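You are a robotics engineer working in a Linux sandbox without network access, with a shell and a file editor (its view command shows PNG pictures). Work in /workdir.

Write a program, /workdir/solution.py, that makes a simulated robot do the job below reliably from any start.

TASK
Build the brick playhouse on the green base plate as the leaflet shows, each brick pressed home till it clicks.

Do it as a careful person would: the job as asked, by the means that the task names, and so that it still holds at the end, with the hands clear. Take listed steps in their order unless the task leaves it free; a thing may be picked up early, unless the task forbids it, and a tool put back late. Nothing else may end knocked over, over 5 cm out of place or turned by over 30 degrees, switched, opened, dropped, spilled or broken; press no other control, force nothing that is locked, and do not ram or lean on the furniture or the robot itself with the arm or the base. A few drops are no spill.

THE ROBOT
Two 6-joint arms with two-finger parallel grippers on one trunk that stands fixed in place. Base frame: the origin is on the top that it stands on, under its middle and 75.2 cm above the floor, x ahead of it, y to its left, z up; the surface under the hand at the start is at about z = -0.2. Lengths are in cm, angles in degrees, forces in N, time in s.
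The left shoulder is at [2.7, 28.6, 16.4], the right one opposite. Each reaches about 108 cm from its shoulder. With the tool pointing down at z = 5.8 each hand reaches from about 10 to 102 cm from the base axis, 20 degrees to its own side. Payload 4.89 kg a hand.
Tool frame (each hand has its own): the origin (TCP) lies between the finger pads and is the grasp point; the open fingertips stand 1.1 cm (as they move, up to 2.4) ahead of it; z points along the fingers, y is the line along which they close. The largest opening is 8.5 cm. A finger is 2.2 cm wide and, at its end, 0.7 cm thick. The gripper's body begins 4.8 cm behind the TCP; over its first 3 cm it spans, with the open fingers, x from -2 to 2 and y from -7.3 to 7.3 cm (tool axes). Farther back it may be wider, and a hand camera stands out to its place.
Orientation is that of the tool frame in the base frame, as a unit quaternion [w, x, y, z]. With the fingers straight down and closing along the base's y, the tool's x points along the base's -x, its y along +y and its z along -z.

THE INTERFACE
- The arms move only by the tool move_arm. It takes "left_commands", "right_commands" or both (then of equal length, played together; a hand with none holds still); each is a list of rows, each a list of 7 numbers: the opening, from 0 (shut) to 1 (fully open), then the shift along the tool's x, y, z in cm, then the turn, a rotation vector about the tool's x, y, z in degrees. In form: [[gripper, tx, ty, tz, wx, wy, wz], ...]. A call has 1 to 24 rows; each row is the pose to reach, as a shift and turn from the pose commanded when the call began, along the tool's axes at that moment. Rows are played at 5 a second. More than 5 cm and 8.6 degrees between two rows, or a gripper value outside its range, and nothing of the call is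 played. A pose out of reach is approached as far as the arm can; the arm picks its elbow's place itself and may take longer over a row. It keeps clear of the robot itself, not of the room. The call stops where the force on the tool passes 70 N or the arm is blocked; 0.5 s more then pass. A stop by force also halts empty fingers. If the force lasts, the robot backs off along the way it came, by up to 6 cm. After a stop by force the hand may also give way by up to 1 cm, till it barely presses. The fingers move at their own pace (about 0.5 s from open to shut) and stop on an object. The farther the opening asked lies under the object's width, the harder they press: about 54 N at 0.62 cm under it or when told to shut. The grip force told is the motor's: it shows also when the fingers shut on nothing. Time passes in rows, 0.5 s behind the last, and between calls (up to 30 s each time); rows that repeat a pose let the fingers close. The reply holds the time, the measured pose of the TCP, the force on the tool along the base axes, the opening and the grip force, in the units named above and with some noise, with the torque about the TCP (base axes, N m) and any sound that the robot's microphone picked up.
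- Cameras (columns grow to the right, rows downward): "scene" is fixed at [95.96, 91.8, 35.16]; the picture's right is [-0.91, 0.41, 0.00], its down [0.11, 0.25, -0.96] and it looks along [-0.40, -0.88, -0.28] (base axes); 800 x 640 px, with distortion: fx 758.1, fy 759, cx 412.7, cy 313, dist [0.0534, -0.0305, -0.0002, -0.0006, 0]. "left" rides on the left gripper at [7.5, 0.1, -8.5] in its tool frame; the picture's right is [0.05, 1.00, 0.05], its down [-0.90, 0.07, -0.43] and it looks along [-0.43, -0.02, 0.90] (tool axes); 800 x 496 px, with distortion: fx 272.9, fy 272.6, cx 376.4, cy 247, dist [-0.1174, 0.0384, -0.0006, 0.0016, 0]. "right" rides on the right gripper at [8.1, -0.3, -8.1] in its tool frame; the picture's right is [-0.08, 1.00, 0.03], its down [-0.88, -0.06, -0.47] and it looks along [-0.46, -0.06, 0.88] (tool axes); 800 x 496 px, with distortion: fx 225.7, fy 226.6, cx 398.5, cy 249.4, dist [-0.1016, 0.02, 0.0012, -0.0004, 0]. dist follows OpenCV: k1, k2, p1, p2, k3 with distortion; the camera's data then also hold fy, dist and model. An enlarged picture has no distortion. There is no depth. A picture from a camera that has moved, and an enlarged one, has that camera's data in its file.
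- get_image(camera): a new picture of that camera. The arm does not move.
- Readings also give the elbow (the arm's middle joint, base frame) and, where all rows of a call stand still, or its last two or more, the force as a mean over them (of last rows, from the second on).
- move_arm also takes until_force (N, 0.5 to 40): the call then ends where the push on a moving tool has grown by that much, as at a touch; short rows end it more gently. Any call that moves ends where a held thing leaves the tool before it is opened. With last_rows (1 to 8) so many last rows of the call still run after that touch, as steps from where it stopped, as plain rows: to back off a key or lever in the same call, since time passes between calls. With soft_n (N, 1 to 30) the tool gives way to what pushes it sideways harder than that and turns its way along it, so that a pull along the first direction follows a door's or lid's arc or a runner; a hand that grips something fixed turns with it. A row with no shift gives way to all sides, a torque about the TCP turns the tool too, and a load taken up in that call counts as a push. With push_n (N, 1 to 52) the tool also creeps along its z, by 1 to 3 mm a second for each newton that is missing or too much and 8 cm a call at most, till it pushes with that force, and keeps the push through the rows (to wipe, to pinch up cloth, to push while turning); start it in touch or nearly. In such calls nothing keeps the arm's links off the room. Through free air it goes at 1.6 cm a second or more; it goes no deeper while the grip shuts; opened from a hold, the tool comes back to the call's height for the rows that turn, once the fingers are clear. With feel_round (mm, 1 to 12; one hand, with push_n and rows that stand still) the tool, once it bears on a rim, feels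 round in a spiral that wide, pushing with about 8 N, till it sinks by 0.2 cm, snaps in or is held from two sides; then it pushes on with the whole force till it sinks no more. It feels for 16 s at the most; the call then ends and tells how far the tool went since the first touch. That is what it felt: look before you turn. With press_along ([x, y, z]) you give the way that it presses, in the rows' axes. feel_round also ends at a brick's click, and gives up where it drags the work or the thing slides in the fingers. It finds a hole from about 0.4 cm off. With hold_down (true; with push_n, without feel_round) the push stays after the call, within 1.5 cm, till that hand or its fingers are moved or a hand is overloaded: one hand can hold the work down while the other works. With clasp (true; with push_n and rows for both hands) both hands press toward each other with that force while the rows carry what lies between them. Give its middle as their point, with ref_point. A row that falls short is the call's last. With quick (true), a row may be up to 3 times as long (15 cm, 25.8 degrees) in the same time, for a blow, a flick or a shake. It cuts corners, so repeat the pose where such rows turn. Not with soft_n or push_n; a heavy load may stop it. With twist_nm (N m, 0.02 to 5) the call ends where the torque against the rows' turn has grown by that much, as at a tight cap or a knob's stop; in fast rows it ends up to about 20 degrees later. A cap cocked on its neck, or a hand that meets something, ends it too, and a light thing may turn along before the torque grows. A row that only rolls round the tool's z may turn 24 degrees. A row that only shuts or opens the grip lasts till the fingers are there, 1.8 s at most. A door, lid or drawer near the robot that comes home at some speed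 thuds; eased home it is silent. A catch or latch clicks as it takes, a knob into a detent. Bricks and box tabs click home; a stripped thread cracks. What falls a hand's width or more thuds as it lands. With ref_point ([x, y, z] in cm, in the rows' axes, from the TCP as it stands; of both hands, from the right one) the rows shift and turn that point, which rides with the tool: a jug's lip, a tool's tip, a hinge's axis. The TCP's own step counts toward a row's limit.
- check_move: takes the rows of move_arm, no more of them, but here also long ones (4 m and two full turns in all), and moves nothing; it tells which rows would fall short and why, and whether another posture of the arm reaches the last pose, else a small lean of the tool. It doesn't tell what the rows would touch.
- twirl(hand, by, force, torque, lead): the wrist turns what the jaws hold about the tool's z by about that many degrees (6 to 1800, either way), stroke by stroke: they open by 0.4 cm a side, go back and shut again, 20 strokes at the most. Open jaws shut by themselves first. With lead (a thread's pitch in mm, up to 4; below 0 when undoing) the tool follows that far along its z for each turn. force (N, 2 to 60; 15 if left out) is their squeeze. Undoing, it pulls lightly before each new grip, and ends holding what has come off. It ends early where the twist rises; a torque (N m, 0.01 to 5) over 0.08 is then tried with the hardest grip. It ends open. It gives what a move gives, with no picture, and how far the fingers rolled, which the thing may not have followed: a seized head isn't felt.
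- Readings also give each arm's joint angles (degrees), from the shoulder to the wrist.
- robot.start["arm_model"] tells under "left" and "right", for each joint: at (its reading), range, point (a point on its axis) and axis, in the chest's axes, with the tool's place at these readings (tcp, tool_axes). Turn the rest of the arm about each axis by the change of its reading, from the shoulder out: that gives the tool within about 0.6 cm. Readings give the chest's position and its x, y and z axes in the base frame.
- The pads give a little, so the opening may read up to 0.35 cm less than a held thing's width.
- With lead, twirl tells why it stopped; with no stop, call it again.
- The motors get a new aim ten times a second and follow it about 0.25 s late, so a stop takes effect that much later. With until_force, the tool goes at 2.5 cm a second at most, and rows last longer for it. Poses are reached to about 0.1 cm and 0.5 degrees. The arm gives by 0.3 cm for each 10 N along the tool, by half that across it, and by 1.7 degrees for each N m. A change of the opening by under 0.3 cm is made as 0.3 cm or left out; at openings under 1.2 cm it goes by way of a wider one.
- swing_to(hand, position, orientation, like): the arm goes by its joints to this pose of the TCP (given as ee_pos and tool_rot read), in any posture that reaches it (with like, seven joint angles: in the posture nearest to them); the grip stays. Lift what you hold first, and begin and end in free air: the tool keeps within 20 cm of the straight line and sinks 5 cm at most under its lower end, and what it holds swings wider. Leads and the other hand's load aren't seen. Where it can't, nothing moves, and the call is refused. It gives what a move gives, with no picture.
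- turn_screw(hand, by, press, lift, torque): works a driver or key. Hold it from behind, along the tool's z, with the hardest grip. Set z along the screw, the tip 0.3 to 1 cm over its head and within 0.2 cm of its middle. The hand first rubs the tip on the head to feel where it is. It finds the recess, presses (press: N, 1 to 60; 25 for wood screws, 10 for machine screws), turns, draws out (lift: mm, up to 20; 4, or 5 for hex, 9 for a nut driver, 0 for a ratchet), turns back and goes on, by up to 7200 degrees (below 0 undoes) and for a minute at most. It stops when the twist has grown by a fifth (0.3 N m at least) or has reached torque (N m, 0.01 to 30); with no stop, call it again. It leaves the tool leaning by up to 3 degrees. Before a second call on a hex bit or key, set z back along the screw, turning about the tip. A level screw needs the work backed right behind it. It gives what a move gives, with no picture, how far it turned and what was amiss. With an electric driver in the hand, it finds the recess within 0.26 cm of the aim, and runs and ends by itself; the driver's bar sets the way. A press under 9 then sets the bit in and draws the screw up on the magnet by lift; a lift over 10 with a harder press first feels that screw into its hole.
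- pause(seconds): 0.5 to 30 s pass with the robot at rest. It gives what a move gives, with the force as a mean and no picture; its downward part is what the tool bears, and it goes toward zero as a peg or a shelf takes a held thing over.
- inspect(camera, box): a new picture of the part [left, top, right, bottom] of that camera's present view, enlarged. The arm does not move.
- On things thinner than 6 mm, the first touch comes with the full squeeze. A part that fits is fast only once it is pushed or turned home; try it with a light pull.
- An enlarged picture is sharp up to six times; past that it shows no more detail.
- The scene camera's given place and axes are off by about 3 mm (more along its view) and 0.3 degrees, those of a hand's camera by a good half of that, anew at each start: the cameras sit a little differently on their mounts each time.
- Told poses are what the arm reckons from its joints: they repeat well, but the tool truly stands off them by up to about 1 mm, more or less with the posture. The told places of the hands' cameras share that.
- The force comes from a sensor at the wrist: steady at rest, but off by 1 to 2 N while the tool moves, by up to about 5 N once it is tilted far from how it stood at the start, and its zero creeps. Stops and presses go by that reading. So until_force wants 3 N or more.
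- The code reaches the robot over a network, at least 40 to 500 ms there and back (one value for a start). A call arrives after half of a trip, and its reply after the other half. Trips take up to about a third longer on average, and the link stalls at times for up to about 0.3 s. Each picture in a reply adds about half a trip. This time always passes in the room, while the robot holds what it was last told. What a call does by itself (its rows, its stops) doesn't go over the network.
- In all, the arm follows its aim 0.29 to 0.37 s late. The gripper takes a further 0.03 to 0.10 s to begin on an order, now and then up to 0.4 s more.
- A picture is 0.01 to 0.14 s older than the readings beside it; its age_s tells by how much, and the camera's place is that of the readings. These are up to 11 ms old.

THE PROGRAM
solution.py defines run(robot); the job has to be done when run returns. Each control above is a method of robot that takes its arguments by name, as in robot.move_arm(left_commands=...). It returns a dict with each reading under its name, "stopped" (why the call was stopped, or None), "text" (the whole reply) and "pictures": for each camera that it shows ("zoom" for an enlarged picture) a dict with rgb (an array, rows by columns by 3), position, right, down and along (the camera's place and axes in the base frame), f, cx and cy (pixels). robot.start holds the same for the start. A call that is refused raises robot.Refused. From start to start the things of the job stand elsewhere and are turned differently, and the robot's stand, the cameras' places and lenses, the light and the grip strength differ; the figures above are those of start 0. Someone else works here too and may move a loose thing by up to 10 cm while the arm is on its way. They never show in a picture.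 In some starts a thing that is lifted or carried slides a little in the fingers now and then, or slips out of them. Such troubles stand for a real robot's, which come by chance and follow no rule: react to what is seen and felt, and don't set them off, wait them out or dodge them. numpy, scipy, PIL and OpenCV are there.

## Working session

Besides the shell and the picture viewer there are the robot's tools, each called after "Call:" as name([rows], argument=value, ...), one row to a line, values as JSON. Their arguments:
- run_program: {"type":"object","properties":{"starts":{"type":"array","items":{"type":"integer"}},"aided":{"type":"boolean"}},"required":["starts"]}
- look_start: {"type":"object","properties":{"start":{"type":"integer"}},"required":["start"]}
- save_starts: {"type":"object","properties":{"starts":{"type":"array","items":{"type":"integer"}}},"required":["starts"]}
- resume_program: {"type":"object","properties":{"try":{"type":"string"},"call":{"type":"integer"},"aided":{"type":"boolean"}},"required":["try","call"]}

Start 0 reads:
time: 0.0
left_ee_pos: [63.6, 14.04, 25.2]
left_tool_rot: [0.001, 0.001, 1.0, 0.0]
left_force: [0.0, 0.0, 0.0]
left_torque: [0.0, 0.0, 0.0]
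left_finger_gap: 8.53
left_gripper_force: 0.0
left_joint angles: [13.8, 19.2, 0.0, 81.3, 100.6, 90.0, 13.8]
left_elbow: [19.5, 38.0, 56.5]
right_ee_pos: [62.72, -34.1, 25.42]
right_tool_rot: [0.001, 0.0, 1.0, 0.001]
right_force: [0.0, 0.0, 0.0]
right_torque: [0.0, 0.0, 0.0]
right_finger_gap: 8.53
right_gripper_force: 0.1
right_joint angles: [-5.6, 10.1, 0.0, 92.7, 102.8, 89.9, -5.6]
right_elbow: [13.39, -41.98, 58.31]
chest position: [0.01, -0.0, 16.41]
chest axes: [[1.0, -0.0004, 0.0], [0.0004, 1.0, 0.0], [0.0, 0.0, 1.0]]
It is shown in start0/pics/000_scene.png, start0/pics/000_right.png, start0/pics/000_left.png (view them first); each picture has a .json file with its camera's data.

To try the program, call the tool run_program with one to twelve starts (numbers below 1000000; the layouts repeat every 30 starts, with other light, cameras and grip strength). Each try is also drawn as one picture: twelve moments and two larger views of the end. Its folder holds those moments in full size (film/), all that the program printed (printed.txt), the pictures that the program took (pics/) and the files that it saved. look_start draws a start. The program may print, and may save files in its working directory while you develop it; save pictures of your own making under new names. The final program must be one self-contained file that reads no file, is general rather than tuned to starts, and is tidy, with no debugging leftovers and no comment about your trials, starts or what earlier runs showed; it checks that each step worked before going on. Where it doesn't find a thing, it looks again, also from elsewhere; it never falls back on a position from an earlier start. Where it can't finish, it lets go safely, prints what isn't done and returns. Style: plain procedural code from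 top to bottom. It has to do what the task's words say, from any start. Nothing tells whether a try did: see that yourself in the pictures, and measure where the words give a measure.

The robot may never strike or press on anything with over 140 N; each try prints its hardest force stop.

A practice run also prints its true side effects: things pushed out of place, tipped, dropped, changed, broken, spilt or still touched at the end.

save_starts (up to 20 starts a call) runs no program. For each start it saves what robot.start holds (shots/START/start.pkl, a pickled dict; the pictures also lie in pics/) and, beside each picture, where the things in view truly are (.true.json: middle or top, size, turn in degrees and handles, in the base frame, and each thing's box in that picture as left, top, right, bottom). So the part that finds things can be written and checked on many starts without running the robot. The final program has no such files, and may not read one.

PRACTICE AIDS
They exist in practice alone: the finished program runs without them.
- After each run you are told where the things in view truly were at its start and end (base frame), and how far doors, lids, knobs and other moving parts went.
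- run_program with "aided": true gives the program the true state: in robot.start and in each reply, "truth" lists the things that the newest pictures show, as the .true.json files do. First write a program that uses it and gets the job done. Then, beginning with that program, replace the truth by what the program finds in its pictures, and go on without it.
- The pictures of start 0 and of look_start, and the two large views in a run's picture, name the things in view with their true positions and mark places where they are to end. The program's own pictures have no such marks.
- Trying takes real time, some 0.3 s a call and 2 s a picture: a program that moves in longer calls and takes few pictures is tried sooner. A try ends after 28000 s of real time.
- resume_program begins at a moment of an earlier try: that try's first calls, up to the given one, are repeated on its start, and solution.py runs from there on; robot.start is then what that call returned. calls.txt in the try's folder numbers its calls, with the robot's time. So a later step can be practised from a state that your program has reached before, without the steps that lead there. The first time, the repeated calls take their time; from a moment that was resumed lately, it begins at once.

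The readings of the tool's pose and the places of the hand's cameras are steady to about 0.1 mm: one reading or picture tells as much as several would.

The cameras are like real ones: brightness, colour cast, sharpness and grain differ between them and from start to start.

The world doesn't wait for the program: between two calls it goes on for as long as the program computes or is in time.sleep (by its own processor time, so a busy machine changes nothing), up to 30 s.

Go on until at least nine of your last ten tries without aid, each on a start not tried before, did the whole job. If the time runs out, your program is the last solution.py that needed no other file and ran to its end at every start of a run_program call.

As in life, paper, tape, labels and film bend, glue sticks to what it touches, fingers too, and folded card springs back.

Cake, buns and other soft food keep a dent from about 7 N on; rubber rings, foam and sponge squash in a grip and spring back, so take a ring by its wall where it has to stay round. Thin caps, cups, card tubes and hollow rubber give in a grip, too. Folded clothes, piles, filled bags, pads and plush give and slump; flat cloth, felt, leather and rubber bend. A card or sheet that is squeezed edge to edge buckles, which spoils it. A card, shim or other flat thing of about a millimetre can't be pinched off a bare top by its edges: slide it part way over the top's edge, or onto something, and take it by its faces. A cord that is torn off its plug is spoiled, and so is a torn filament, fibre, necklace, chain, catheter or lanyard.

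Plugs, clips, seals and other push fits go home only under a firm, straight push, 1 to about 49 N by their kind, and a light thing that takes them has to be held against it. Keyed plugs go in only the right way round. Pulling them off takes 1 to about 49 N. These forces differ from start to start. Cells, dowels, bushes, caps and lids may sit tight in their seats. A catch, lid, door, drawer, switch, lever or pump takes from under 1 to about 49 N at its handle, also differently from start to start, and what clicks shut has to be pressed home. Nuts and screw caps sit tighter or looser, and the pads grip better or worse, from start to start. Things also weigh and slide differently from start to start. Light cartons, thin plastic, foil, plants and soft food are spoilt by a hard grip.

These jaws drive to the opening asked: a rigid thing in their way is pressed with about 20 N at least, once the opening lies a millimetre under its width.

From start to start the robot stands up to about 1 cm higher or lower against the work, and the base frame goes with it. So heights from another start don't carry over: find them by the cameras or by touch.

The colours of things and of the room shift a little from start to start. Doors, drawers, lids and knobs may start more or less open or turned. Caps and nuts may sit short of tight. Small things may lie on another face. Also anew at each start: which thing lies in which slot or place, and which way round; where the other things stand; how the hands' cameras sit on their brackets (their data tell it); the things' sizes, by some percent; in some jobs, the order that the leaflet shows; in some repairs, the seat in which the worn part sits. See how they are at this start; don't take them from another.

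```bash
cd /workdir; ls -laR . | head -50; cat start0/pics/*.json; nproc; free -g; python3 -V; python3 -c "import cv2, scipy, numpy; print(cv2.__version__, scipy.__version__, numpy.__version__)"; pip list 2>/dev/null
```

```text
.:
total 16
drwxr-xr-x  4 agent agent 4096 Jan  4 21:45 .
drwxr-xr-x 22 root  root  4096 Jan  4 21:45 ..
drwxr-xr-x  2 agent agent 4096 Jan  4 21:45 pics
drwxr-xr-x  3 agent agent 4096 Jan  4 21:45 start0

./pics:
total 8
drwxr-xr-x 2 agent agent 4096 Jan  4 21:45 .
drwxr-xr-x 4 agent agent 4096 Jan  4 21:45 ..

./start0:
total 12
drwxr-xr-x 3 agent agent 4096 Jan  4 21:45 .
drwxr-xr-x 4 agent agent 4096 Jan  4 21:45 ..
drwxr-xr-x 2 agent agent 4096 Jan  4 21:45 pics

./start0/pics:
total 1800
drwxr-xr-x 2 agent agent   4096 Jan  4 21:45 .
drwxr-xr-x 3 agent agent   4096 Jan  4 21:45 ..
-rw-r--r-- 1 agent agent    276 Jan  1  1970 000_left.json
-rw-r--r-- 1 agent agent 529527 Jan  1  1970 000_left.png
-rw-r--r-- 1 agent agent    274 Jan  1  1970 000_right.json
-rw-r--r-- 1 agent agent 527672 Jan  1  1970 000_right.png
-rw-r--r-- 1 agent agent    273 Jan  1  1970 000_scene.json
-rw-r--r-- 1 agent agent 758118 Jan  1  1970 000_scene.png
{"position": [56.24, 14.26, 33.58], "right": [-0.0505, 0.9974, -0.0517], "down": [0.9002, 0.0679, 0.4302], "along": [0.4325, -0.0248, -0.9013], "f": 272.9, "cx": 376.4, "cy": 247.0, "fy": 272.6, "dist": [-0.1174, 0.0384, -0.0006, 0.0016, 0], "model": "radial", "age_s": 0.044}{"position": [54.47, -34.34, 33.52], "right": [0.0838, 0.9962, -0.0265], "down": [0.8813, -0.0617, 0.4686], "along": [0.4651, -0.0626, -0.8831], "f": 225.7, "cx": 398.5, "cy": 249.4, "fy": 226.6, "dist": [-0.1016, 0.02, 0.0012, -0.0004, 0], "model": "radial", "age_s": 0.04}{"position": [95.96, 91.8, 35.16], "right": [-0.9106, 0.4132, 0.0], "down":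 [0.1142, 0.2517, -0.961], "along": [-0.3971, -0.8751, -0.2765], "f": 758.1, "cx": 412.7, "cy": 313.0, "fy": 759.0, "dist": [0.0534, -0.0305, -0.0002, -0.0006, 0], "model": "radial", "age_s": 0.031}2
               total        used        free      shared  buff/cache   available
Mem:               3           0           3           0           0           3
Swap:              0           0           0
Python 3.13.15
4.12.0 1.16.1 2.3.5
```

View /workdir/start0/pics/000_scene.png

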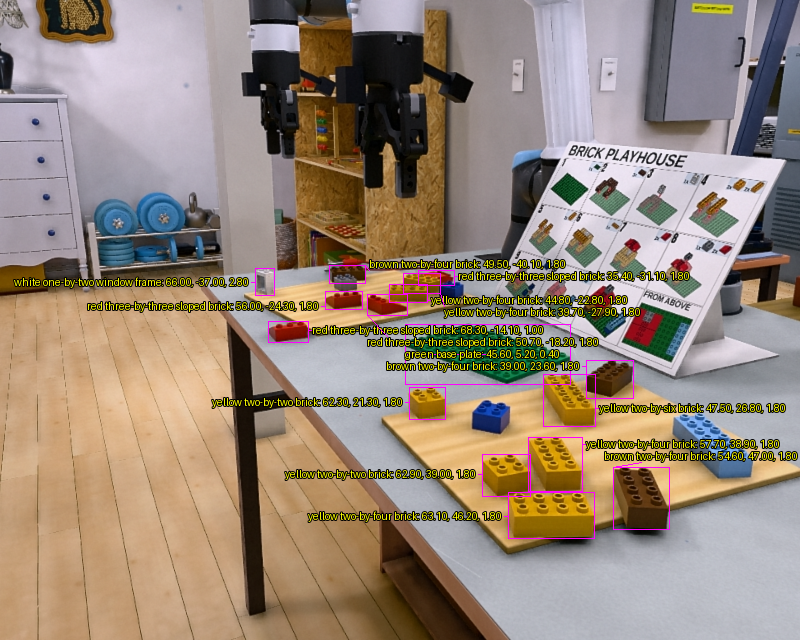

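View /workdir/start0/pics/000_right.png

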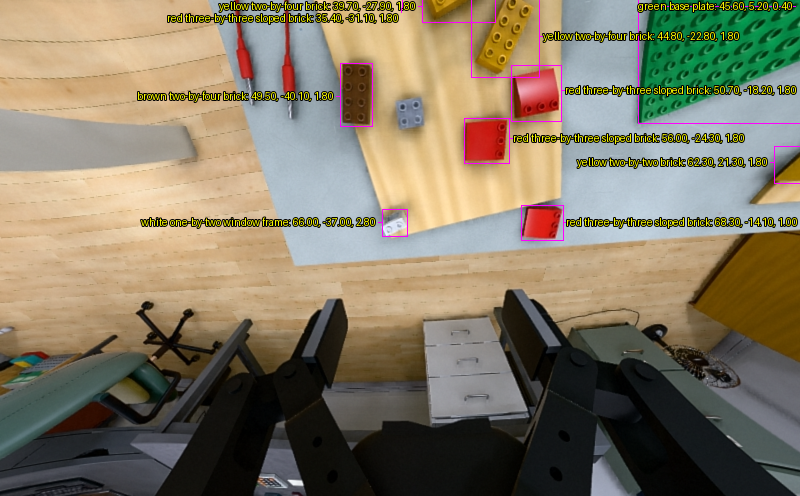

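View /workdir/start0/pics/000_left.png

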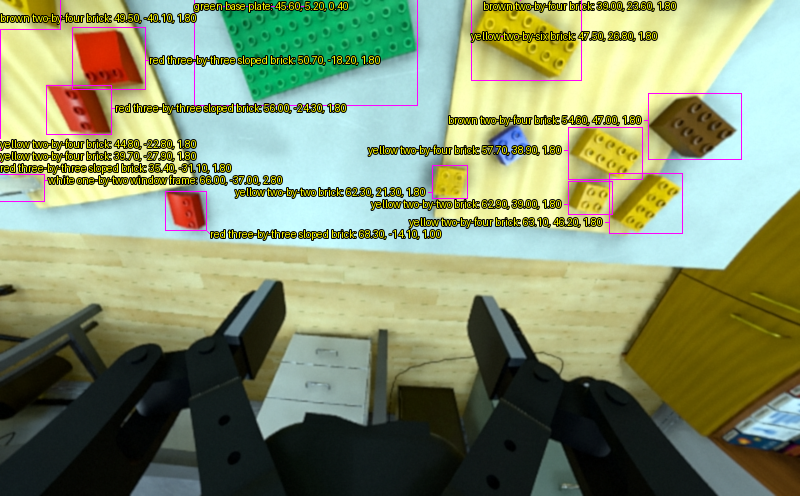

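Call:
save_starts(starts=[0,1,2,3,4,5,6,7,8,9,10,11,12,13,14,15,16,17,18,19])

```text
shots/0: start.pkl, pics/000_scene.true.json, pics/000_right.true.json, pics/000_left.true.json
shots/1: start.pkl, pics/000_scene.true.json, pics/000_right.true.json, pics/000_left.true.json
shots/2: start.pkl, pics/000_scene.true.json, pics/000_right.true.json, pics/000_left.true.json
shots/3: start.pkl, pics/000_scene.true.json, pics/000_right.true.json, pics/000_left.true.json
shots/4: start.pkl, pics/000_scene.true.json, pics/000_right.true.json, pics/000_left.true.json
shots/5: start.pkl, pics/000_scene.true.json, pics/000_right.true.json, pics/000_left.true.json
shots/6: start.pkl, pics/000_scene.true.json, pics/000_right.true.json, pics/000_left.true.json
shots/7: start.pkl, pics/000_scene.true.json, pics/000_right.true.json, pics/000_left.true.json
shots/8: start.pkl, pics/000_scene.true.json, pics/000_right.true.json, pics/000_left.true.json
shots/9: start.pkl, pics/000_scene.true.json, pics/000_right.true.json, pics/000_left.true.json
shots/10: start.pkl, pics/000_scene.true.json, pics/000_right.true.json, pics/000_left.true.json
shots/11: start.pkl, pics/000_scene.true.json, pics/000_right.true.json, pics/000_left.true.json
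shots/12: start.pkl, pics/000_scene.true.json, pics/000_right.true.json, pics/000_left.true.json
shots/13: start.pkl, pics/000_scene.true.json, pics/000_right.true.json, pics/000_left.true.json
shots/14: start.pkl, pics/000_scene.true.json, pics/000_right.true.json, pics/000_left.true.json
shots/15: start.pkl, pics/000_scene.true.json, pics/000_right.true.json, pics/000_left.true.json
shots/16: start.pkl, pics/000_scene.true.json, pics/000_right.true.json, pics/000_left.true.json
shots/17: start.pkl, pics/000_scene.true.json, pics/000_right.true.json, pics/000_left.true.json
shots/18: start.pkl, pics/000_scene.true.json, pics/000_right.true.json, pics/000_left.true.json
shots/19: start.pkl, pics/000_scene.true.json, pics/000_right.true.json, pics/000_left.true.json
```

Call:
save_starts(starts=[20,21,22,23,24,25,26,27,28,29,30,31,32,33,34,35,36,37,38,39])

```text
shots/20: start.pkl, pics/000_scene.true.json, pics/000_right.true.json, pics/000_left.true.json
shots/21: start.pkl, pics/000_scene.true.json, pics/000_right.true.json, pics/000_left.true.json
shots/22: start.pkl, pics/000_scene.true.json, pics/000_right.true.json, pics/000_left.true.json
shots/23: start.pkl, pics/000_scene.true.json, pics/000_right.true.json, pics/000_left.true.json
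shots/24: start.pkl, pics/000_scene.true.json, pics/000_right.true.json, pics/000_left.true.json
shots/25: start.pkl, pics/000_scene.true.json, pics/000_right.true.json, pics/000_left.true.json
shots/26: start.pkl, pics/000_scene.true.json, pics/000_right.true.json, pics/000_left.true.json
shots/27: start.pkl, pics/000_scene.true.json, pics/000_right.true.json, pics/000_left.true.json
shots/28: start.pkl, pics/000_scene.true.json, pics/000_right.true.json, pics/000_left.true.json
shots/29: start.pkl, pics/000_scene.true.json, pics/000_right.true.json, pics/000_left.true.json
shots/30: start.pkl, pics/000_scene.true.json, pics/000_right.true.json, pics/000_left.true.json
shots/31: start.pkl, pics/000_scene.true.json, pics/000_right.true.json, pics/000_left.true.json
shots/32: start.pkl, pics/000_scene.true.json, pics/000_right.true.json, pics/000_left.true.json
shots/33: start.pkl, pics/000_scene.true.json, pics/000_right.true.json, pics/000_left.true.json
shots/34: start.pkl, pics/000_scene.true.json, pics/000_right.true.json, pics/000_left.true.json
shots/35: start.pkl, pics/000_scene.true.json, pics/000_right.true.json, pics/000_left.true.json
shots/36: start.pkl, pics/000_scene.true.json, pics/000_right.true.json, pics/000_left.true.json
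shots/37: start.pkl, pics/000_scene.true.json, pics/000_right.true.json, pics/000_left.true.json
shots/38: start.pkl, pics/000_scene.true.json, pics/000_right.true.json, pics/000_left.true.json
shots/39: start.pkl, pics/000_scene.true.json, pics/000_right.true.json, pics/000_left.true.json
```

```bash
cd /workdir; ls -R shots/0; cat shots/0/pics/000_scene.true.json; echo; python3 -c "
import pickle
d=pickle.load(open('shots/0/start.pkl','rb'))
for k,v in d.items():
    if k=='pictures':
        for c,p in v.items(): print(c,{a:(b if a!='rgb' else b.shape) for a,b in p.items()})
    else: print(k,':',v)
"
```

```text
shots/0:
pics
start.pkl

shots/0/pics:
000_left.json
000_left.png
000_left.true.json
000_right.json
000_right.png
000_right.true.json
000_scene.json
000_scene.png
000_scene.true.json
{"time_s": 0.0, "things": [{"name": "green base plate", "centre": [45.6, 5.2, 0.4], "size": [19.2, 12.8, 1.1], "yaw": -73.0, "tilt": 0, "foot_top_z": [-0.2, 0.9], "box": [405, 324, 570, 384]}, {"name": "brown two-by-four brick", "centre": [49.5, -40.1, 1.8], "size": [6.4, 3.2, 2.3], "yaw": -10.0, "tilt": 0, "foot_top_z": [0.6, 3.0], "box": [329, 265, 365, 283]}, {"name": "brown two-by-four brick", "centre": [39.0, 23.6, 1.8], "size": [6.4, 3.2, 2.3], "yaw": -151.0, "tilt": 0, "foot_top_z": [0.6, 3.0], "box": [586, 360, 633, 398]}, {"name": "brown two-by-four brick", "centre": [54.6, 47.0, 1.8], "size": [6.4, 3.2, 2.3], "yaw": 61.0, "tilt": 0, "foot_top_z": [0.6, 3.0], "box": [613, 467, 669, 529]}, {"name": "white one-by-two window frame", "centre": [66.0, -37.0, 2.8], "size": [3.2, 1.6, 4.3], "yaw": -69.0, "tilt": 0, "foot_top_z": [0.6, 4.9], "box": [255, 268, 274, 295]}, {"name": "yellow two-by-four brick", "centre": [44.8, -22.8, 1.8], "size": [6.4, 3.2, 2.3], "yaw": 153.0, "tilt":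 0, "foot_top_z": [0.6, 3.0], "box": [389, 284, 427, 302]}, {"name": "yellow two-by-four brick", "centre": [57.7, 38.9, 1.8], "size": [6.4, 3.2, 2.3], "yaw": 71.0, "tilt": 0, "foot_top_z": [0.6, 3.0], "box": [528, 437, 582, 491]}, {"name": "yellow two-by-two brick", "centre": [62.9, 39.0, 1.8], "size": [3.2, 3.2, 2.3], "yaw": 175.0, "tilt": 0, "foot_top_z": [0.6, 3.0], "box": [482, 454, 530, 496]}, {"name": "yellow two-by-two brick", "centre": [62.3, 21.3, 1.8], "size": [3.2, 3.2, 2.3], "yaw": 87.0, "tilt": 0, "foot_top_z": [0.6, 3.0], "box": [409, 387, 445, 419]}, {"name": "yellow two-by-four brick", "centre": [39.7, -27.9, 1.8], "size": [6.4, 3.2, 2.3], "yaw": -68.0, "tilt": 0, "foot_top_z": [0.6, 3.0], "box": [403, 273, 440, 293]}, {"name": "yellow two-by-four brick", "centre": [63.1, 46.2, 1.8], "size": [6.4, 3.2, 2.3], "yaw": 157.0, "tilt": 0, "foot_top_z": [0.6, 3.0], "box": [508, 492, 594, 538]}, {"name": "yellow two-by-six brick", "centre": [47.5, 26.8, 1.8], "size": [9.6, 3.2, 2.3], "yaw": -110.0, "tilt": 0, "foot_top_z": [0.6, 3.0], "box": [543, 374, 595, 426]}, {"name": "red three-by-three sloped brick", "centre": [56.0, -24.3, 1.8], "size": [4.8, 4.8, 2.3], "yaw": -90.0, "tilt": 0, "foot_top_z": [0.6, 3.0], "box": [325, 291, 362, 309]}, {"name": "red three-by-three sloped brick", "centre": [68.3, -14.1, 1.0], "size": [4.8, 4.8, 2.3], "yaw": -90.0, "tilt": 0, "foot_top_z": [-0.2, 2.2], "box": [268, 321, 308, 342]}, {"name": "red three-by-three sloped brick", "centre": [35.4, -31.1, 1.8], "size": [4.8, 4.8, 2.3], "yaw": 3.0, "tilt": 19, "foot_top_z": [-0.2, 3.7], "box": [418, 270, 454, 285]}, {"name": "red three-by-three sloped brick", "centre": [50.7, -18.2, 1.8], "size": [4.8, 4.8, 2.3], "yaw": -171.0, "tilt": 0, "foot_top_z": [0.6, 3.0], "box": [367, 294, 407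, 315]}]}
stopped : None
text : time: 0.0
left_ee_pos: [63.6, 14.04, 25.2]
left_tool_rot: [0.001, 0.001, 1.0, 0.0]
left_force: [0.0, 0.0, 0.0]
left_torque: [0.0, 0.0, 0.0]
left_finger_gap: 8.53
left_gripper_force: 0.0
left_joint angles: [13.8, 19.2, 0.0, 81.3, 100.6, 90.0, 13.8]
left_elbow: [19.5, 38.0, 56.5]
right_ee_pos: [62.72, -34.1, 25.42]
right_tool_rot: [0.001, 0.0, 1.0, 0.001]
right_force: [0.0, 0.0, 0.0]
right_torque: [0.0, 0.0, 0.0]
right_finger_gap: 8.53
right_gripper_force: 0.1
right_joint angles: [-5.6, 10.1, 0.0, 92.7, 102.8, 89.9, -5.6]
right_elbow: [13.39, -41.98, 58.31]
chest position: [0.01, -0.0, 16.41]
chest axes: [[1.0, -0.0004, 0.0], [0.0004, 1.0, 0.0], [0.0, 0.0, 1.0]]
time : 0.0
left_ee_pos : [63.6, 14.04, 25.2]
left_tool_rot : [0.001, 0.001, 1.0, 0.0]
left_force : [0.0, 0.0, 0.0]
left_torque : [0.0, 0.0, 0.0]
left_finger_gap : 8.53
left_gripper_force : 0.0
left_joint angles : [13.8, 19.2, 0.0, 81.3, 100.6, 90.0, 13.8]
left_elbow : [19.5, 38.0, 56.5]
right_ee_pos : [62.72, -34.1, 25.42]
right_tool_rot : [0.001, 0.0, 1.0, 0.001]
right_force : [0.0, 0.0, 0.0]
right_torque : [0.0, 0.0, 0.0]
right_finger_gap : 8.53
right_gripper_force : 0.1
right_joint angles : [-5.6, 10.1, 0.0, 92.7, 102.8, 89.9, -5.6]
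right_elbow : [13.39, -41.98, 58.31]
chest position : [0.01, -0.0, 16.41]
chest axes : [[1.0, -0.0004, 0.0], [0.0004, 1.0, 0.0], [0.0, 0.0, 1.0]]
scene {'position': array([95.96, 91.8 , 35.16]), 'right': array([-0.9106,  0.4132,  0.    ]), 'down': array([ 0.1142,  0.2517, -0.961 ]), 'along': array([-0.3971, -0.8751, -0.2765]), 'f': 758.1, 'cx': 412.7, 'cy': 313.0, 'fy': 759.0, 'dist': array([ 0.0534, -0.0305, -0.0002, -0.0006,  0.    ]), 'model': 'radial', 'age_s': 0.031, 'rgb': (640, 800, 3)}
right {'position': array([ 54.47, -34.34,  33.52]), 'right': array([ 0.0838,  0.9962, -0.0265]), 'down': array([ 0.8813, -0.0617,  0.4686]), 'along': array([ 0.4651, -0.0626, -0.8831]), 'f': 225.7, 'cx': 398.5, 'cy': 249.4, 'fy': 226.6, 'dist': array([-0.1016,  0.02  ,  0.0012, -0.0004,  0.    ]), 'model': 'radial', 'age_s': 0.04, 'rgb': (496, 800, 3)}
left {'position': array([56.24, 14.26, 33.58]), 'right': array([-0.0505,  0.9974, -0.0517]), 'down': array([0.9002, 0.0679, 0.4302]), 'along': array([ 0.4325, -0.0248, -0.9013]), 'f': 272.9, 'cx': 376.4, 'cy': 247.0, 'fy': 272.6, 'dist': array([-0.1174,  0.0384, -0.0006,  0.0016,  0.    ]), 'model': 'radial', 'age_s': 0.044, 'rgb': (496, 800, 3)}
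arm_model : {'left': {'at': [13.79, 19.24, 0.0, 81.25, 100.58, 90.02, 13.75], 'range': [[-170.0, 170.0], [-95.0, 112.0], [0.0, 0.0], [2.0, 164.0], [-66.0, 273.0], [-170.0, 170.0], [-175.0, 175.0]], 'point': [[6.0, 42.0, 0.0], [2.71, 28.6, 0.0], [2.71, 28.6, 0.0], [19.44, 37.98, 40.13], [56.87, 28.79, 32.99], [53.84, 16.46, 32.99], [63.57, 14.07, 23.0]], 'axis': [[0.0, 0.0, -1.0], [0.2384, 0.9712, 0.0], [0.0, 0.0, 0.0], [0.2384, 0.9712, 0.0], [-0.2384, -0.9712, 0.0], [0.9712, -0.2384, 0.0015], [-0.0016, 0.0, 1.0]], 'slides': [False, False, False, False, False, False, False], 'tcp': [63.59, 14.07, 8.8], 'tool_axes': [[-1.0, 0.0006, -0.0016], [0.0006, 1.0, 0.0], [0.0016, 0.0, -1.0]]}, 'right': {'at': [-5.61, 10.05, 0.0, 92.66, 102.79, 89.91, -5.65], 'range': [[-170.0, 170.0], [-95.0, 112.0], [0.0, 0.0], [2.0, 164.0], [-66.0, 273.0], [-170.0, 170.0], [-175.0, 175.0]], 'point': [[6.0, -42.0, 0.0], [7.35, -28.27, 0.0], [7.35, -28.27, 0.0], [13.45, -42.03, 41.85], [51.51, -45.77, 33.23], [52.75, -33.13, 33.23], [62.71, -34.09, 23.24]], 'axis': [[0.0, 0.0, 1.0], [0.0977, 0.9952, 0.0], [0.0, 0.0, 0.0], [0.0977, 0.9952, 0.0], [-0.0977, -0.9952, 0.0], [-0.9952, 0.0977, -0.0013], [0.0015, 0.0014, -1.0]], 'slides': [False, False, False, False, False, False, False], 'tcp': [62.74, -34.07, 9.04], 'tool_axes': [[-1.0, -0.0007, -0.0015], [-0.0007, 1.0, 0.0014], [0.0015, 0.0014, -1.0]]}}
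```

View /workdir/shots/0/pics/000_scene.png

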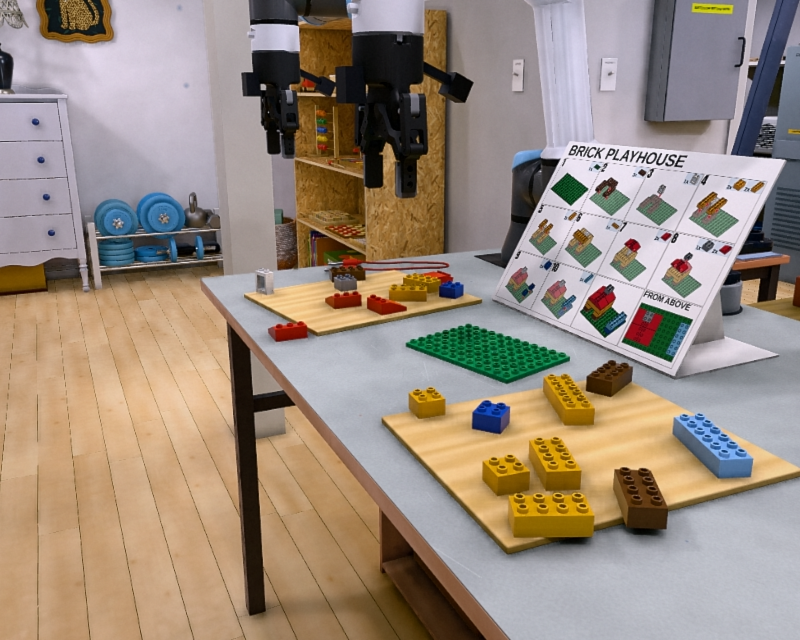

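```bash
cd /workdir; mkdir -p dev; cat > dev/montage.py <<'E'
import sys, cv2, numpy as np
def montage(ims, cols, w=None):
    if w: ims=[cv2.resize(i,(w,int(i.shape[0]*w/i.shape[1])),interpolation=cv2.INTER_AREA) for i in ims]
    H=max(i.shape[0] for i in ims); W=max(i.shape[1] for i in ims)
    rows=(len(ims)+cols-1)//cols
    out=np.zeros((rows*H,cols*W,3),np.uint8)
    for k,i in enumerate(ims):
        r,c=divmod(k,cols); out[r*H:r*H+i.shape[0],c*W:c*W+i.shape[1]]=i
    return out
if __name__=='__main__':
    out,cols,w=sys.argv[1],int(sys.argv[2]),int(sys.argv[3])
    ims=[]
    for f in sys.argv[4:]:
        i=cv2.imread(f); cv2.putText(i,f[-36:],(5,20),0,0.7,(0,0,255),2); ims.append(i)
    cv2.imwrite(out,montage(ims,cols,w))
E
python3 dev/montage.py dev/m1.png 3 640 $(for i in 1 2 3 4 5 6 7 8 9; do echo shots/$i/pics/000_scene.png; done)
python3 - <<'E'
import json,collections
for s in range(40):
    T={}
    for c in ['scene','left','right']:
        for t in json.load(open(f'shots/{s}/pics/000_{c}.true.json'))['things']:
            T[(t['name'],tuple(t['centre']))]=t
    C=collections.Counter(k[0] for k in T)
    print(s,', '.join(f"{v}x{k.replace('two','2').replace('four','4').replace('six','6').replace('three','3').replace('one','1').replace('-by-','x').replace(' brick','')}" for k,v in sorted(C.items())))
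E
```

```text
0 3xbrown 2x4, 1xgreen base plate, 4xred 3x3 sloped, 1xwhite 1x2 window frame, 4xyellow 2x4, 1xyellow 2x6, 2xyellow 2x2
1 3xbrown 2x4, 1xgreen base plate, 4xred 3x3 sloped, 1xwhite 1x2 window frame, 4xyellow 2x4, 1xyellow 2x6, 2xyellow 2x2
2 3xbrown 2x4, 1xgreen base plate, 4xred 3x3 sloped, 1xwhite 1x2 window frame, 4xyellow 2x4, 1xyellow 2x6, 2xyellow 2x2
3 3xbrown 2x4, 1xgreen base plate, 4xred 3x3 sloped, 1xwhite 1x2 window frame, 4xyellow 2x4, 1xyellow 2x6, 2xyellow 2x2
4 3xbrown 2x4, 1xgreen base plate, 4xred 3x3 sloped, 1xwhite 1x2 window frame, 4xyellow 2x4, 1xyellow 2x6, 2xyellow 2x2
5 3xbrown 2x4, 1xgreen base plate, 4xred 3x3 sloped, 1xwhite 1x2 window frame, 4xyellow 2x4, 1xyellow 2x6, 2xyellow 2x2
6 3xbrown 2x4, 1xgreen base plate, 4xred 3x3 sloped, 1xwhite 1x2 window frame, 4xyellow 2x4, 1xyellow 2x6, 2xyellow 2x2
7 3xbrown 2x4, 1xgreen base plate, 4xred 3x3 sloped, 1xwhite 1x2 window frame, 4xyellow 2x4, 1xyellow 2x6, 2xyellow 2x2
8 3xbrown 2x4, 1xgreen base plate, 4xred 3x3 sloped, 1xwhite 1x2 window frame, 4xyellow 2x4, 1xyellow 2x6, 2xyellow 2x2
9 3xbrown 2x4, 1xgreen base plate, 4xred 3x3 sloped, 1xwhite 1x2 window frame, 4xyellow 2x4, 1xyellow 2x6, 2xyellow 2x2
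10 3xbrown 2x4, 1xgreen base plate, 4xred 3x3 sloped, 1xwhite 1x2 window frame, 4xyellow 2x4, 1xyellow 2x6, 2xyellow 2x2
11 3xbrown 2x4, 1xgreen base plate, 4xred 3x3 sloped, 1xwhite 1x2 window frame, 4xyellow 2x4, 1xyellow 2x6, 2xyellow 2x2
12 3xbrown 2x4, 1xgreen base plate, 4xred 3x3 sloped, 1xwhite 1x2 window frame, 4xyellow 2x4, 1xyellow 2x6, 2xyellow 2x2
13 3xbrown 2x4, 1xgreen base plate, 4xred 3x3 sloped, 1xwhite 1x2 window frame, 4xyellow 2x4, 1xyellow 2x6, 2xyellow 2x2
14 3xbrown 2x4, 1xgreen base plate, 4xred 3x3 sloped, 1xwhite 1x2 window frame, 4xyellow 2x4, 1xyellow 2x6, 2xyellow 2x2
15 3xbrown 2x4, 1xgreen base plate, 4xred 3x3 sloped, 1xwhite 1x2 window frame, 4xyellow 2x4, 1xyellow 2x6, 2xyellow 2x2
16 3xbrown 2x4, 1xgreen base plate, 4xred 3x3 sloped, 1xwhite 1x2 window frame, 4xyellow 2x4, 1xyellow 2x6, 2xyellow 2x2
17 3xbrown 2x4, 1xgreen base plate, 4xred 3x3 sloped, 1xwhite 1x2 window frame, 4xyellow 2x4, 1xyellow 2x6, 2xyellow 2x2
18 3xbrown 2x4, 1xgreen base plate, 4xred 3x3 sloped, 1xwhite 1x2 window frame, 4xyellow 2x4, 1xyellow 2x6, 2xyellow 2x2
19 3xbrown 2x4, 1xgreen base plate, 4xred 3x3 sloped, 1xwhite 1x2 window frame, 4xyellow 2x4, 1xyellow 2x6, 2xyellow 2x2
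20 3xbrown 2x4, 1xgreen base plate, 4xred 3x3 sloped, 1xwhite 1x2 window frame, 4xyellow 2x4, 1xyellow 2x6, 2xyellow 2x2
21 3xbrown 2x4, 1xgreen base plate, 4xred 3x3 sloped, 1xwhite 1x2 window frame, 4xyellow 2x4, 1xyellow 2x6, 2xyellow 2x2
22 3xbrown 2x4, 1xgreen base plate, 4xred 3x3 sloped, 1xwhite 1x2 window frame, 4xyellow 2x4, 1xyellow 2x6, 2xyellow 2x2
23 3xbrown 2x4, 1xgreen base plate, 4xred 3x3 sloped, 1xwhite 1x2 window frame, 4xyellow 2x4, 1xyellow 2x6, 2xyellow 2x2
24 3xbrown 2x4, 1xgreen base plate, 4xred 3x3 sloped, 1xwhite 1x2 window frame, 4xyellow 2x4, 1xyellow 2x6, 2xyellow 2x2
25 3xbrown 2x4, 1xgreen base plate, 4xred 3x3 sloped, 1xwhite 1x2 window frame, 4xyellow 2x4, 1xyellow 2x6, 2xyellow 2x2
26 3xbrown 2x4, 1xgreen base plate, 4xred 3x3 sloped, 1xwhite 1x2 window frame, 4xyellow 2x4, 1xyellow 2x6, 2xyellow 2x2
27 3xbrown 2x4, 1xgreen base plate, 4xred 3x3 sloped, 1xwhite 1x2 window frame, 4xyellow 2x4, 1xyellow 2x6, 2xyellow 2x2
28 3xbrown 2x4, 1xgreen base plate, 4xred 3x3 sloped, 1xwhite 1x2 window frame, 4xyellow 2x4, 1xyellow 2x6, 2xyellow 2x2
29 3xbrown 2x4, 1xgreen base plate, 4xred 3x3 sloped, 1xwhite 1x2 window frame, 4xyellow 2x4, 1xyellow 2x6, 2xyellow 2x2
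30 3xbrown 2x4, 1xgreen base plate, 4xred 3x3 sloped, 1xwhite 1x2 window frame, 4xyellow 2x4, 1xyellow 2x6, 2xyellow 2x2
31 3xbrown 2x4, 1xgreen base plate, 4xred 3x3 sloped, 1xwhite 1x2 window frame, 4xyellow 2x4, 1xyellow 2x6, 2xyellow 2x2
32 3xbrown 2x4, 1xgreen base plate, 4xred 3x3 sloped, 1xwhite 1x2 window frame, 4xyellow 2x4, 1xyellow 2x6, 2xyellow 2x2
33 3xbrown 2x4, 1xgreen base plate, 4xred 3x3 sloped, 1xwhite 1x2 window frame, 4xyellow 2x4, 1xyellow 2x6, 2xyellow 2x2
34 3xbrown 2x4, 1xgreen base plate, 4xred 3x3 sloped, 1xwhite 1x2 window frame, 4xyellow 2x4, 1xyellow 2x6, 2xyellow 2x2
35 3xbrown 2x4, 1xgreen base plate, 4xred 3x3 sloped, 1xwhite 1x2 window frame, 4xyellow 2x4, 1xyellow 2x6, 2xyellow 2x2
36 3xbrown 2x4, 1xgreen base plate, 4xred 3x3 sloped, 1xwhite 1x2 window frame, 4xyellow 2x4, 1xyellow 2x6, 2xyellow 2x2
37 3xbrown 2x4, 1xgreen base plate, 4xred 3x3 sloped, 1xwhite 1x2 window frame, 4xyellow 2x4, 1xyellow 2x6, 2xyellow 2x2
38 3xbrown 2x4, 1xgreen base plate, 4xred 3x3 sloped, 1xwhite 1x2 window frame, 4xyellow 2x4, 1xyellow 2x6, 2xyellow 2x2
39 3xbrown 2x4, 1xgreen base plate, 4xred 3x3 sloped, 1xwhite 1x2 window frame, 4xyellow 2x4, 1xyellow 2x6, 2xyellow 2x2
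```

View /workdir/dev/m1.png

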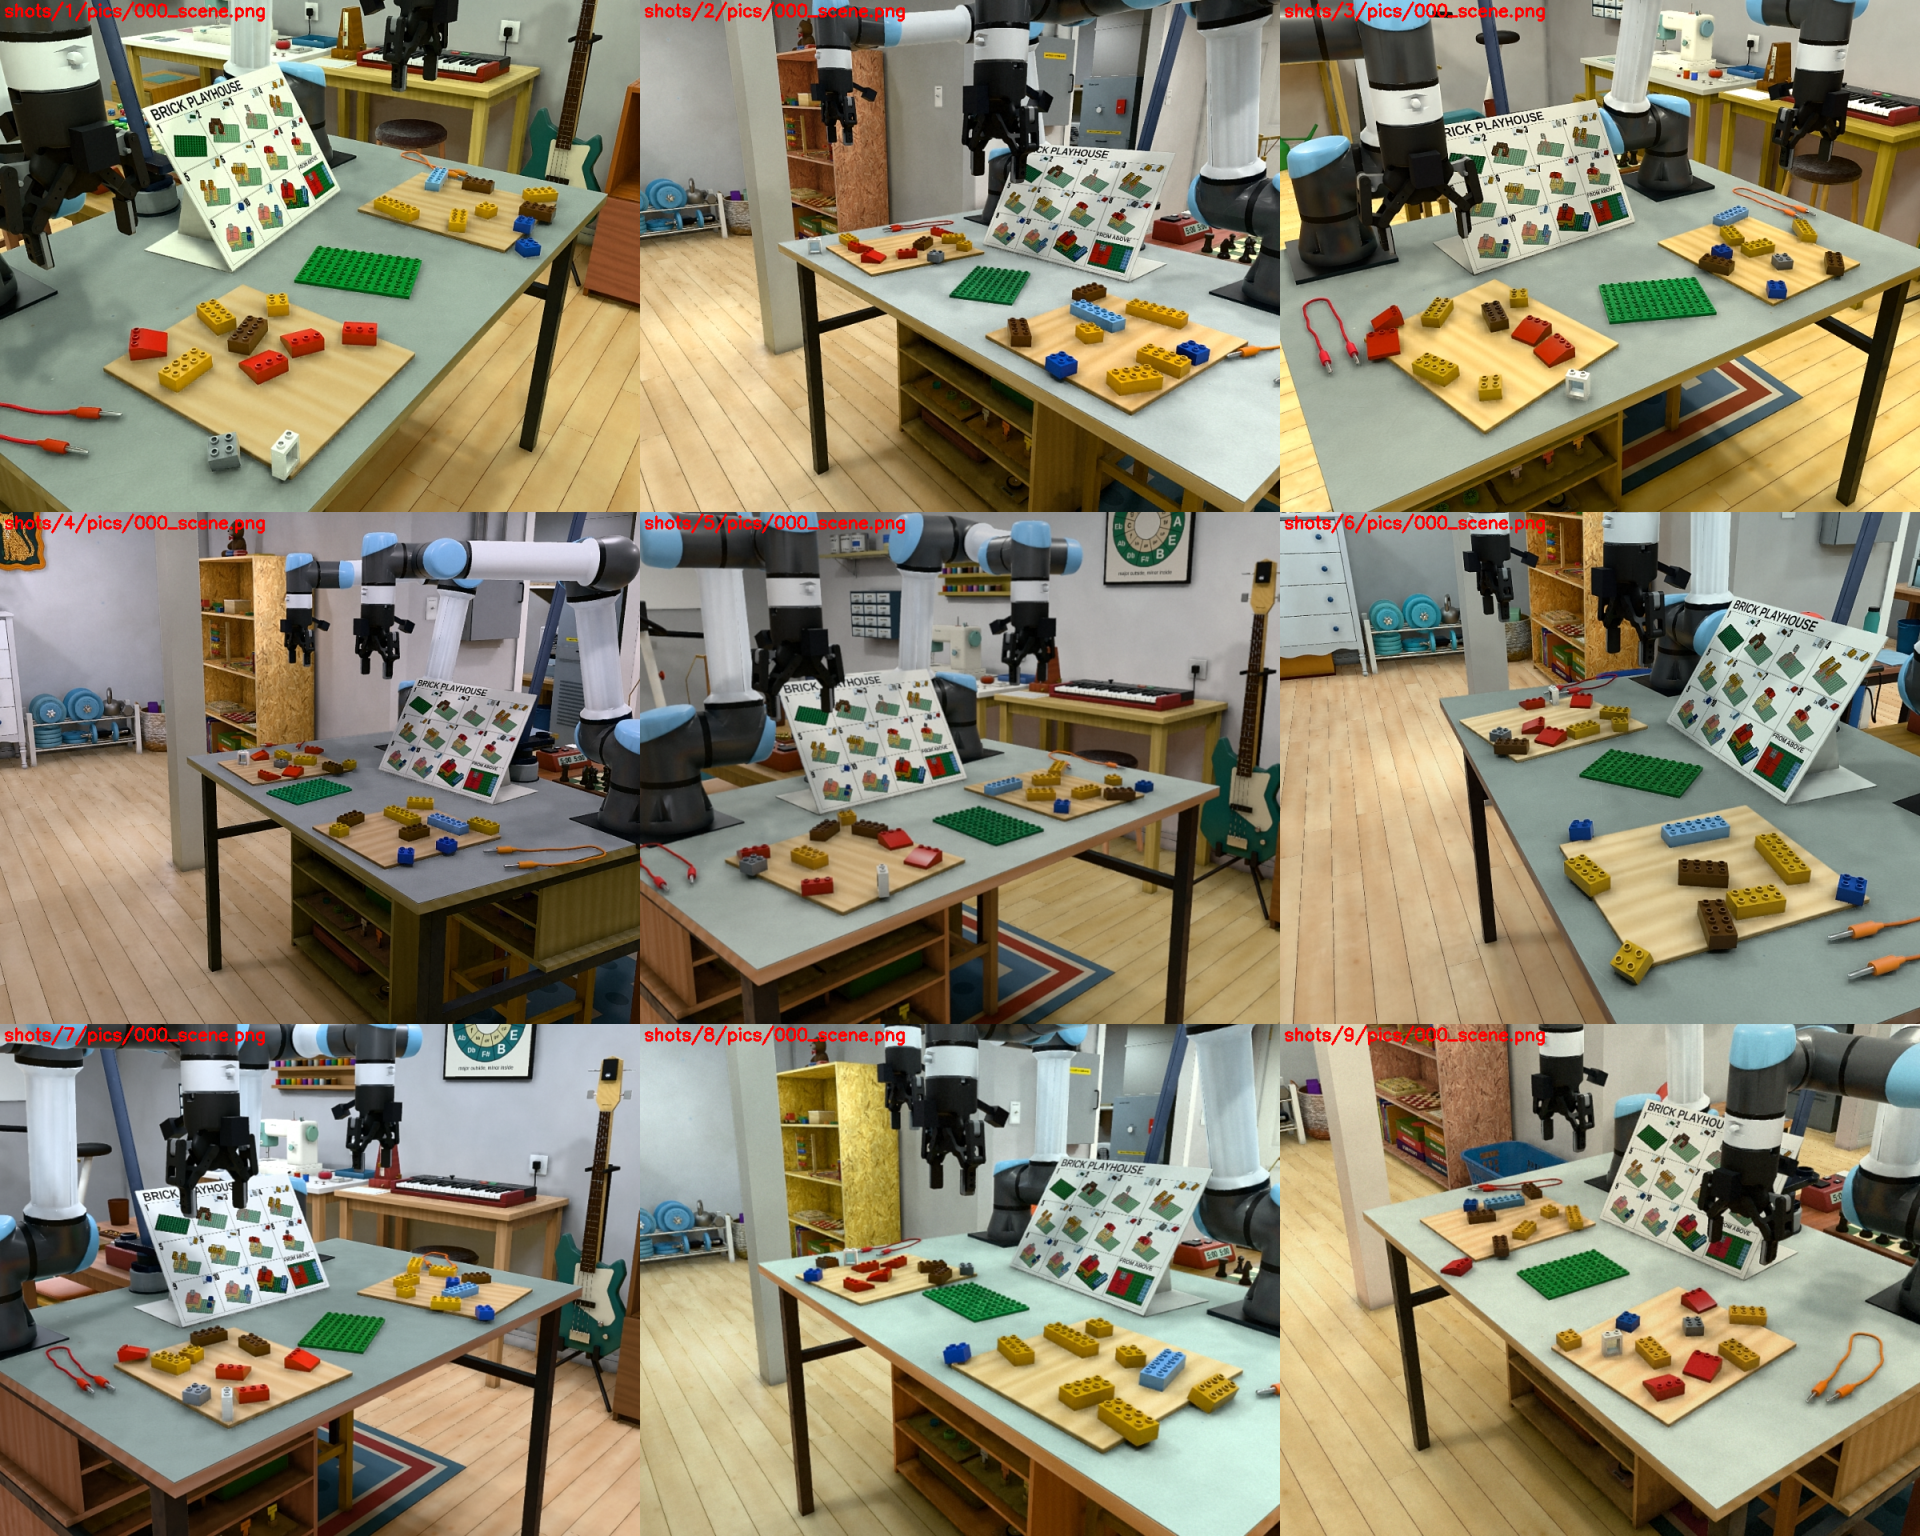

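```bash
cd /workdir; cat > solution.py <<'E'
import numpy as np, cv2
def run(robot):
    boxes=[[480,130,800,386],[540,150,660,246],[630,155,770,267],[510,195,640,299],[600,215,730,319],[490,250,610,346],[570,270,710,382]]
    for b in boxes:
        r=robot.inspect(camera='scene',box=b)
        print(r['text']); print({k:(v if k!='rgb' else v.shape) for k,v in r['pictures']['zoom'].items()})
    print(robot.start.get('truth'))
    print([a for a in dir(robot) if not a.startswith('_')])
E
```

```text
(no output)
```

Call:
run_program(starts=[0], aided=true)

```text
start 0: the program ran to its end; ended at 2 s after 7 calls; force stops 0; side effects: none; picture: runs/003_start0/film.png
truly, at the start (base frame, cm): green base plate middle [45.6, 5.2, 0.4], turned -73.0 degrees; brown two-by-four brick middle [49.5, -40.1, 1.8], turned -10.0 degrees; brown two-by-four brick middle [39.0, 23.6, 1.8], turned -151.0 degrees; brown two-by-four brick middle [54.6, 47.0, 1.8], turned 61.0 degrees; white one-by-two window frame middle [66.0, -37.0, 2.8], turned -69.0 degrees; yellow two-by-four brick middle [44.8, -22.8, 1.8], turned 153.0 degrees; yellow two-by-four brick middle [57.7, 38.9, 1.8], turned 71.0 degrees; yellow two-by-two brick middle [62.9, 39.0, 1.8], turned 175.0 degrees; yellow two-by-two brick middle [62.3, 21.3, 1.8], turned 87.0 degrees; yellow two-by-four brick middle [39.7, -27.9, 1.8], turned -68.0 degrees; yellow two-by-four brick middle [63.1, 46.2, 1.8], turned 157.0 degrees; yellow two-by-six brick middle [47.5, 26.8, 1.8], turned -110.0 degrees; red three-by-three sloped brick middle [56.0, -24.3, 1.8], turned -90.0 degrees; red three-by-three sloped brick middle [68.3, -14.1, 1.0], turned -90.0 degrees; red three-by-three sloped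 brick middle [35.4, -31.1, 1.8], turned 3.0 degrees; red three-by-three sloped brick middle [50.7, -18.2, 1.8], turned -171.0 degrees
truly, at the end (base frame, cm): green base plate middle [45.6, 5.2, 0.4], turned -73.0 degrees; brown two-by-four brick middle [49.5, -40.1, 1.8], turned -10.0 degrees; brown two-by-four brick middle [39.0, 23.6, 1.8], turned -151.0 degrees; brown two-by-four brick middle [54.6, 47.0, 1.8], turned 61.0 degrees; white one-by-two window frame middle [66.0, -37.0, 2.8], turned -69.0 degrees; yellow two-by-four brick middle [44.8, -22.8, 1.8], turned 153.0 degrees; yellow two-by-four brick middle [57.7, 38.9, 1.8], turned 71.0 degrees; yellow two-by-two brick middle [62.9, 39.0, 1.8], turned 175.0 degrees; yellow two-by-two brick middle [62.3, 21.3, 1.8], turned 87.0 degrees; yellow two-by-four brick middle [39.7, -27.9, 1.8], turned -68.0 degrees; yellow two-by-four brick middle [63.1, 46.2, 1.8], turned 157.0 degrees; yellow two-by-six brick middle [47.5, 26.8, 1.8], turned -110.0 degrees; red three-by-three sloped brick middle [56.0, -24.3, 1.8], turned -90.0 degrees; red three-by-three sloped brick middle [68.3, -14.1, 1.0], turned -90.0 degrees; red three-by-three sloped brick middle [35.4, -31.1, 1.8], turned 3.0 degrees; red three-by-three sloped brick middle [50.7, -18.2, 1.8], turned -171.0 degrees
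 array([ 0.1142,  0.2517, -0.961 ]), 'along': array([-0.3971, -0.8751, -0.2765]), 'f': 4348.6, 'cx': -897.2, 'cy': 245.6, 'age_s': 0.044, 'rgb': (640, 800, 3)}
[{'name': 'green base plate', 'centre': [45.6, 5.2, 0.4], 'size': [19.2, 12.8, 1.1], 'yaw': -73.0, 'tilt': 0, 'foot_top_z': [-0.2, 0.9]}, {'name': 'brown two-by-four brick', 'centre': [49.5, -40.1, 1.8], 'size': [6.4, 3.2, 2.3], 'yaw': -10.0, 'tilt': 0, 'foot_top_z': [0.6, 3.0]}, {'name': 'brown two-by-four brick', 'centre': [39.0, 23.6, 1.8], 'size': [6.4, 3.2, 2.3], 'yaw': -151.0, 'tilt': 0, 'foot_top_z': [0.6, 3.0]}, {'name': 'brown two-by-four brick', 'centre': [54.6, 47.0, 1.8], 'size': [6.4, 3.2, 2.3], 'yaw': 61.0, 'tilt': 0, 'foot_top_z': [0.6, 3.0]}, {'name': 'white one-by-two window frame', 'centre': [66.0, -37.0, 2.8], 'size': [3.2, 1.6, 4.3], 'yaw': -69.0, 'tilt': 0, 'foot_top_z': [0.6, 4.9]}, {'name': 'yellow two-by-four brick', 'centre': [44.8, -22.8, 1.8], 'size': [6.4, 3.2, 2.3], 'yaw': 153.0, 'tilt': 0, 'foot_top_z': [0.6, 3.0]}, {'name': 'yellow two-by-four brick', 'centre': [57.7, 38.9, 1.8], 'size': [6.4, 3.2, 2.3], 'yaw': 71.0, 'tilt': 0, 'foot_top_z': [0.6, 3.0]}, {'name': 'yellow two-by-two brick', 'centre': [62.9, 39.0, 1.8], 'size': [3.2, 3.2, 2.3], 'yaw': 175.0, 'tilt': 0, 'foot_top_z': [0.6, 3.0]}, {'name': 'yellow two-by-two brick', 'centre': [62.3, 21.3, 1.8], 'size': [3.2, 3.2, 2.3], 'yaw': 87.0, 'tilt': 0, 'foot_top_z': [0.6, 3.0]}, {'name': 'yellow two-by-four brick', 'centre': [39.7, -27.9, 1.8], 'size': [6.4, 3.2, 2.3], 'yaw': -68.0, 'tilt': 0, 'foot_top_z': [0.6, 3.0]}, {'name': 'yellow two-by-four brick', 'centre': [63.1, 46.2, 1.8], 'size': [6.4, 3.2, 2.3], 'yaw': 157.0, 'tilt': 0, 'foot_top_z': [0.6, 3.0]}, {'name': 'yellow two-by-six brick', 'centre': [47.5, 26.8, 1.8], 'size':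 [9.6, 3.2, 2.3], 'yaw': -110.0, 'tilt': 0, 'foot_top_z': [0.6, 3.0]}, {'name': 'red three-by-three sloped brick', 'centre': [56.0, -24.3, 1.8], 'size': [4.8, 4.8, 2.3], 'yaw': -90.0, 'tilt': 0, 'foot_top_z': [0.6, 3.0]}, {'name': 'red three-by-three sloped brick', 'centre': [68.3, -14.1, 1.0], 'size': [4.8, 4.8, 2.3], 'yaw': -90.0, 'tilt': 0, 'foot_top_z': [-0.2, 2.2]}, {'name': 'red three-by-three sloped brick', 'centre': [35.4, -31.1, 1.8], 'size': [4.8, 4.8, 2.3], 'yaw': 3.0, 'tilt': 19, 'foot_top_z': [-0.2, 3.7]}, {'name': 'red three-by-three sloped brick', 'centre': [50.7, -18.2, 1.8], 'size': [4.8, 4.8, 2.3], 'yaw': -171.0, 'tilt': 0, 'foot_top_z': [0.6, 3.0]}]
['Refused', 'start']
```

```bash
cd /workdir; ls -R runs/003_start0; cat runs/003_start0/calls.txt; head -c 1500 runs/003_start0/printed.txt; python3 dev/montage.py dev/m1.png 3 660 runs/003_start0/pics/00[2-7]_zoom.png
```

```text
runs/003_start0:
calls.txt
film
film.png
pics
printed.txt
solution.py

runs/003_start0/film:
00_0s.png
01_0s.png
02_0s.png
03_0s.png
04_0s.png
05_0s.png
06_2s.png
07_2s.png
08_2s.png
09_2s.png
10_2s.png
11_2s.png

runs/003_start0/pics:
000_left.json
000_left.png
000_right.json
000_right.png
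000_scene.json
000_scene.png
001_zoom.json
001_zoom.png
002_zoom.json
002_zoom.png
003_zoom.json
003_zoom.png
004_zoom.json
004_zoom.png
005_zoom.json
005_zoom.png
006_zoom.json
006_zoom.png
007_zoom.json
007_zoom.png
1 0.1 s inspect
2 0.4 s inspect
3 0.7 s inspect
4 1.0 s inspect
5 1.3 s inspect
6 1.6 s inspect
7 1.9 s inspect
2.51 times; it has an f, cx and cy of its own
{'position': array([95.96, 91.8 , 35.16]), 'right': array([-0.9106,  0.4132,  0.    ]), 'down': array([ 0.1142,  0.2517, -0.961 ]), 'along': array([-0.3971, -0.8751, -0.2765]), 'f': 1902.5, 'cx': -165.1, 'cy': 457.1, 'age_s': 0.047, 'rgb': (640, 800, 3)}
6.69 times; it has an f, cx and cy of its own
{'position': array([95.96, 91.8 , 35.16]), 'right': array([-0.9106,  0.4132,  0.    ]), 'down': array([ 0.1142,  0.2517, -0.961 ]), 'along': array([-0.3971, -0.8751, -0.2765]), 'f': 5073.4, 'cx': -847.9, 'cy': 1085.2, 'age_s': 0.036, 'rgb': (640, 800, 3)}
5.74 times; it has an f, cx and cy of its own
{'position': array([95.96, 91.8 , 35.16]), 'right': array([-0.9106,  0.4132,  0.    ]), 'down': array([ 0.1142,  0.2517, -0.961 ]), 'along': array([-0.3971, -0.8751, -0.2765]), 'f': 4355.0, 'cx': -1237.5, 'cy': 900.9, 'age_s': 0.035, 'rgb': (640, 800, 3)}
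6.17 times; it has an f, cx and cy of its own
{'position': array([95.96, 91.8 , 35.16]), 'right': array([-0.9106,  0.4132,  0.    ]), 'down': array([ 0.1142,  0.2517, -0.961 ]), 'along': array([-0.3971, -0.8751, -0.2765]), 'f': 4677.5, 'cx': -598.2, 'cy': 725.7, 'age_s': 0.034, 'rgb': (640, 800, 3)}
6.18 times; it has an f, cx and cy of its own
{'position': array([95.96, 91.8 , 35.16]), 'right': array([-0.9106,  0.4132,  0.    ]), 'down': array([ 0.1142,  0.2517, -0.961 ]), 'along': array([-0.3971, -0.8751, -0.2765]), 'f': 4688.6, 'cx': -1151.3, 'cy': 603.0, 'age_s': 0.023, 'rgb': (640, 8
```

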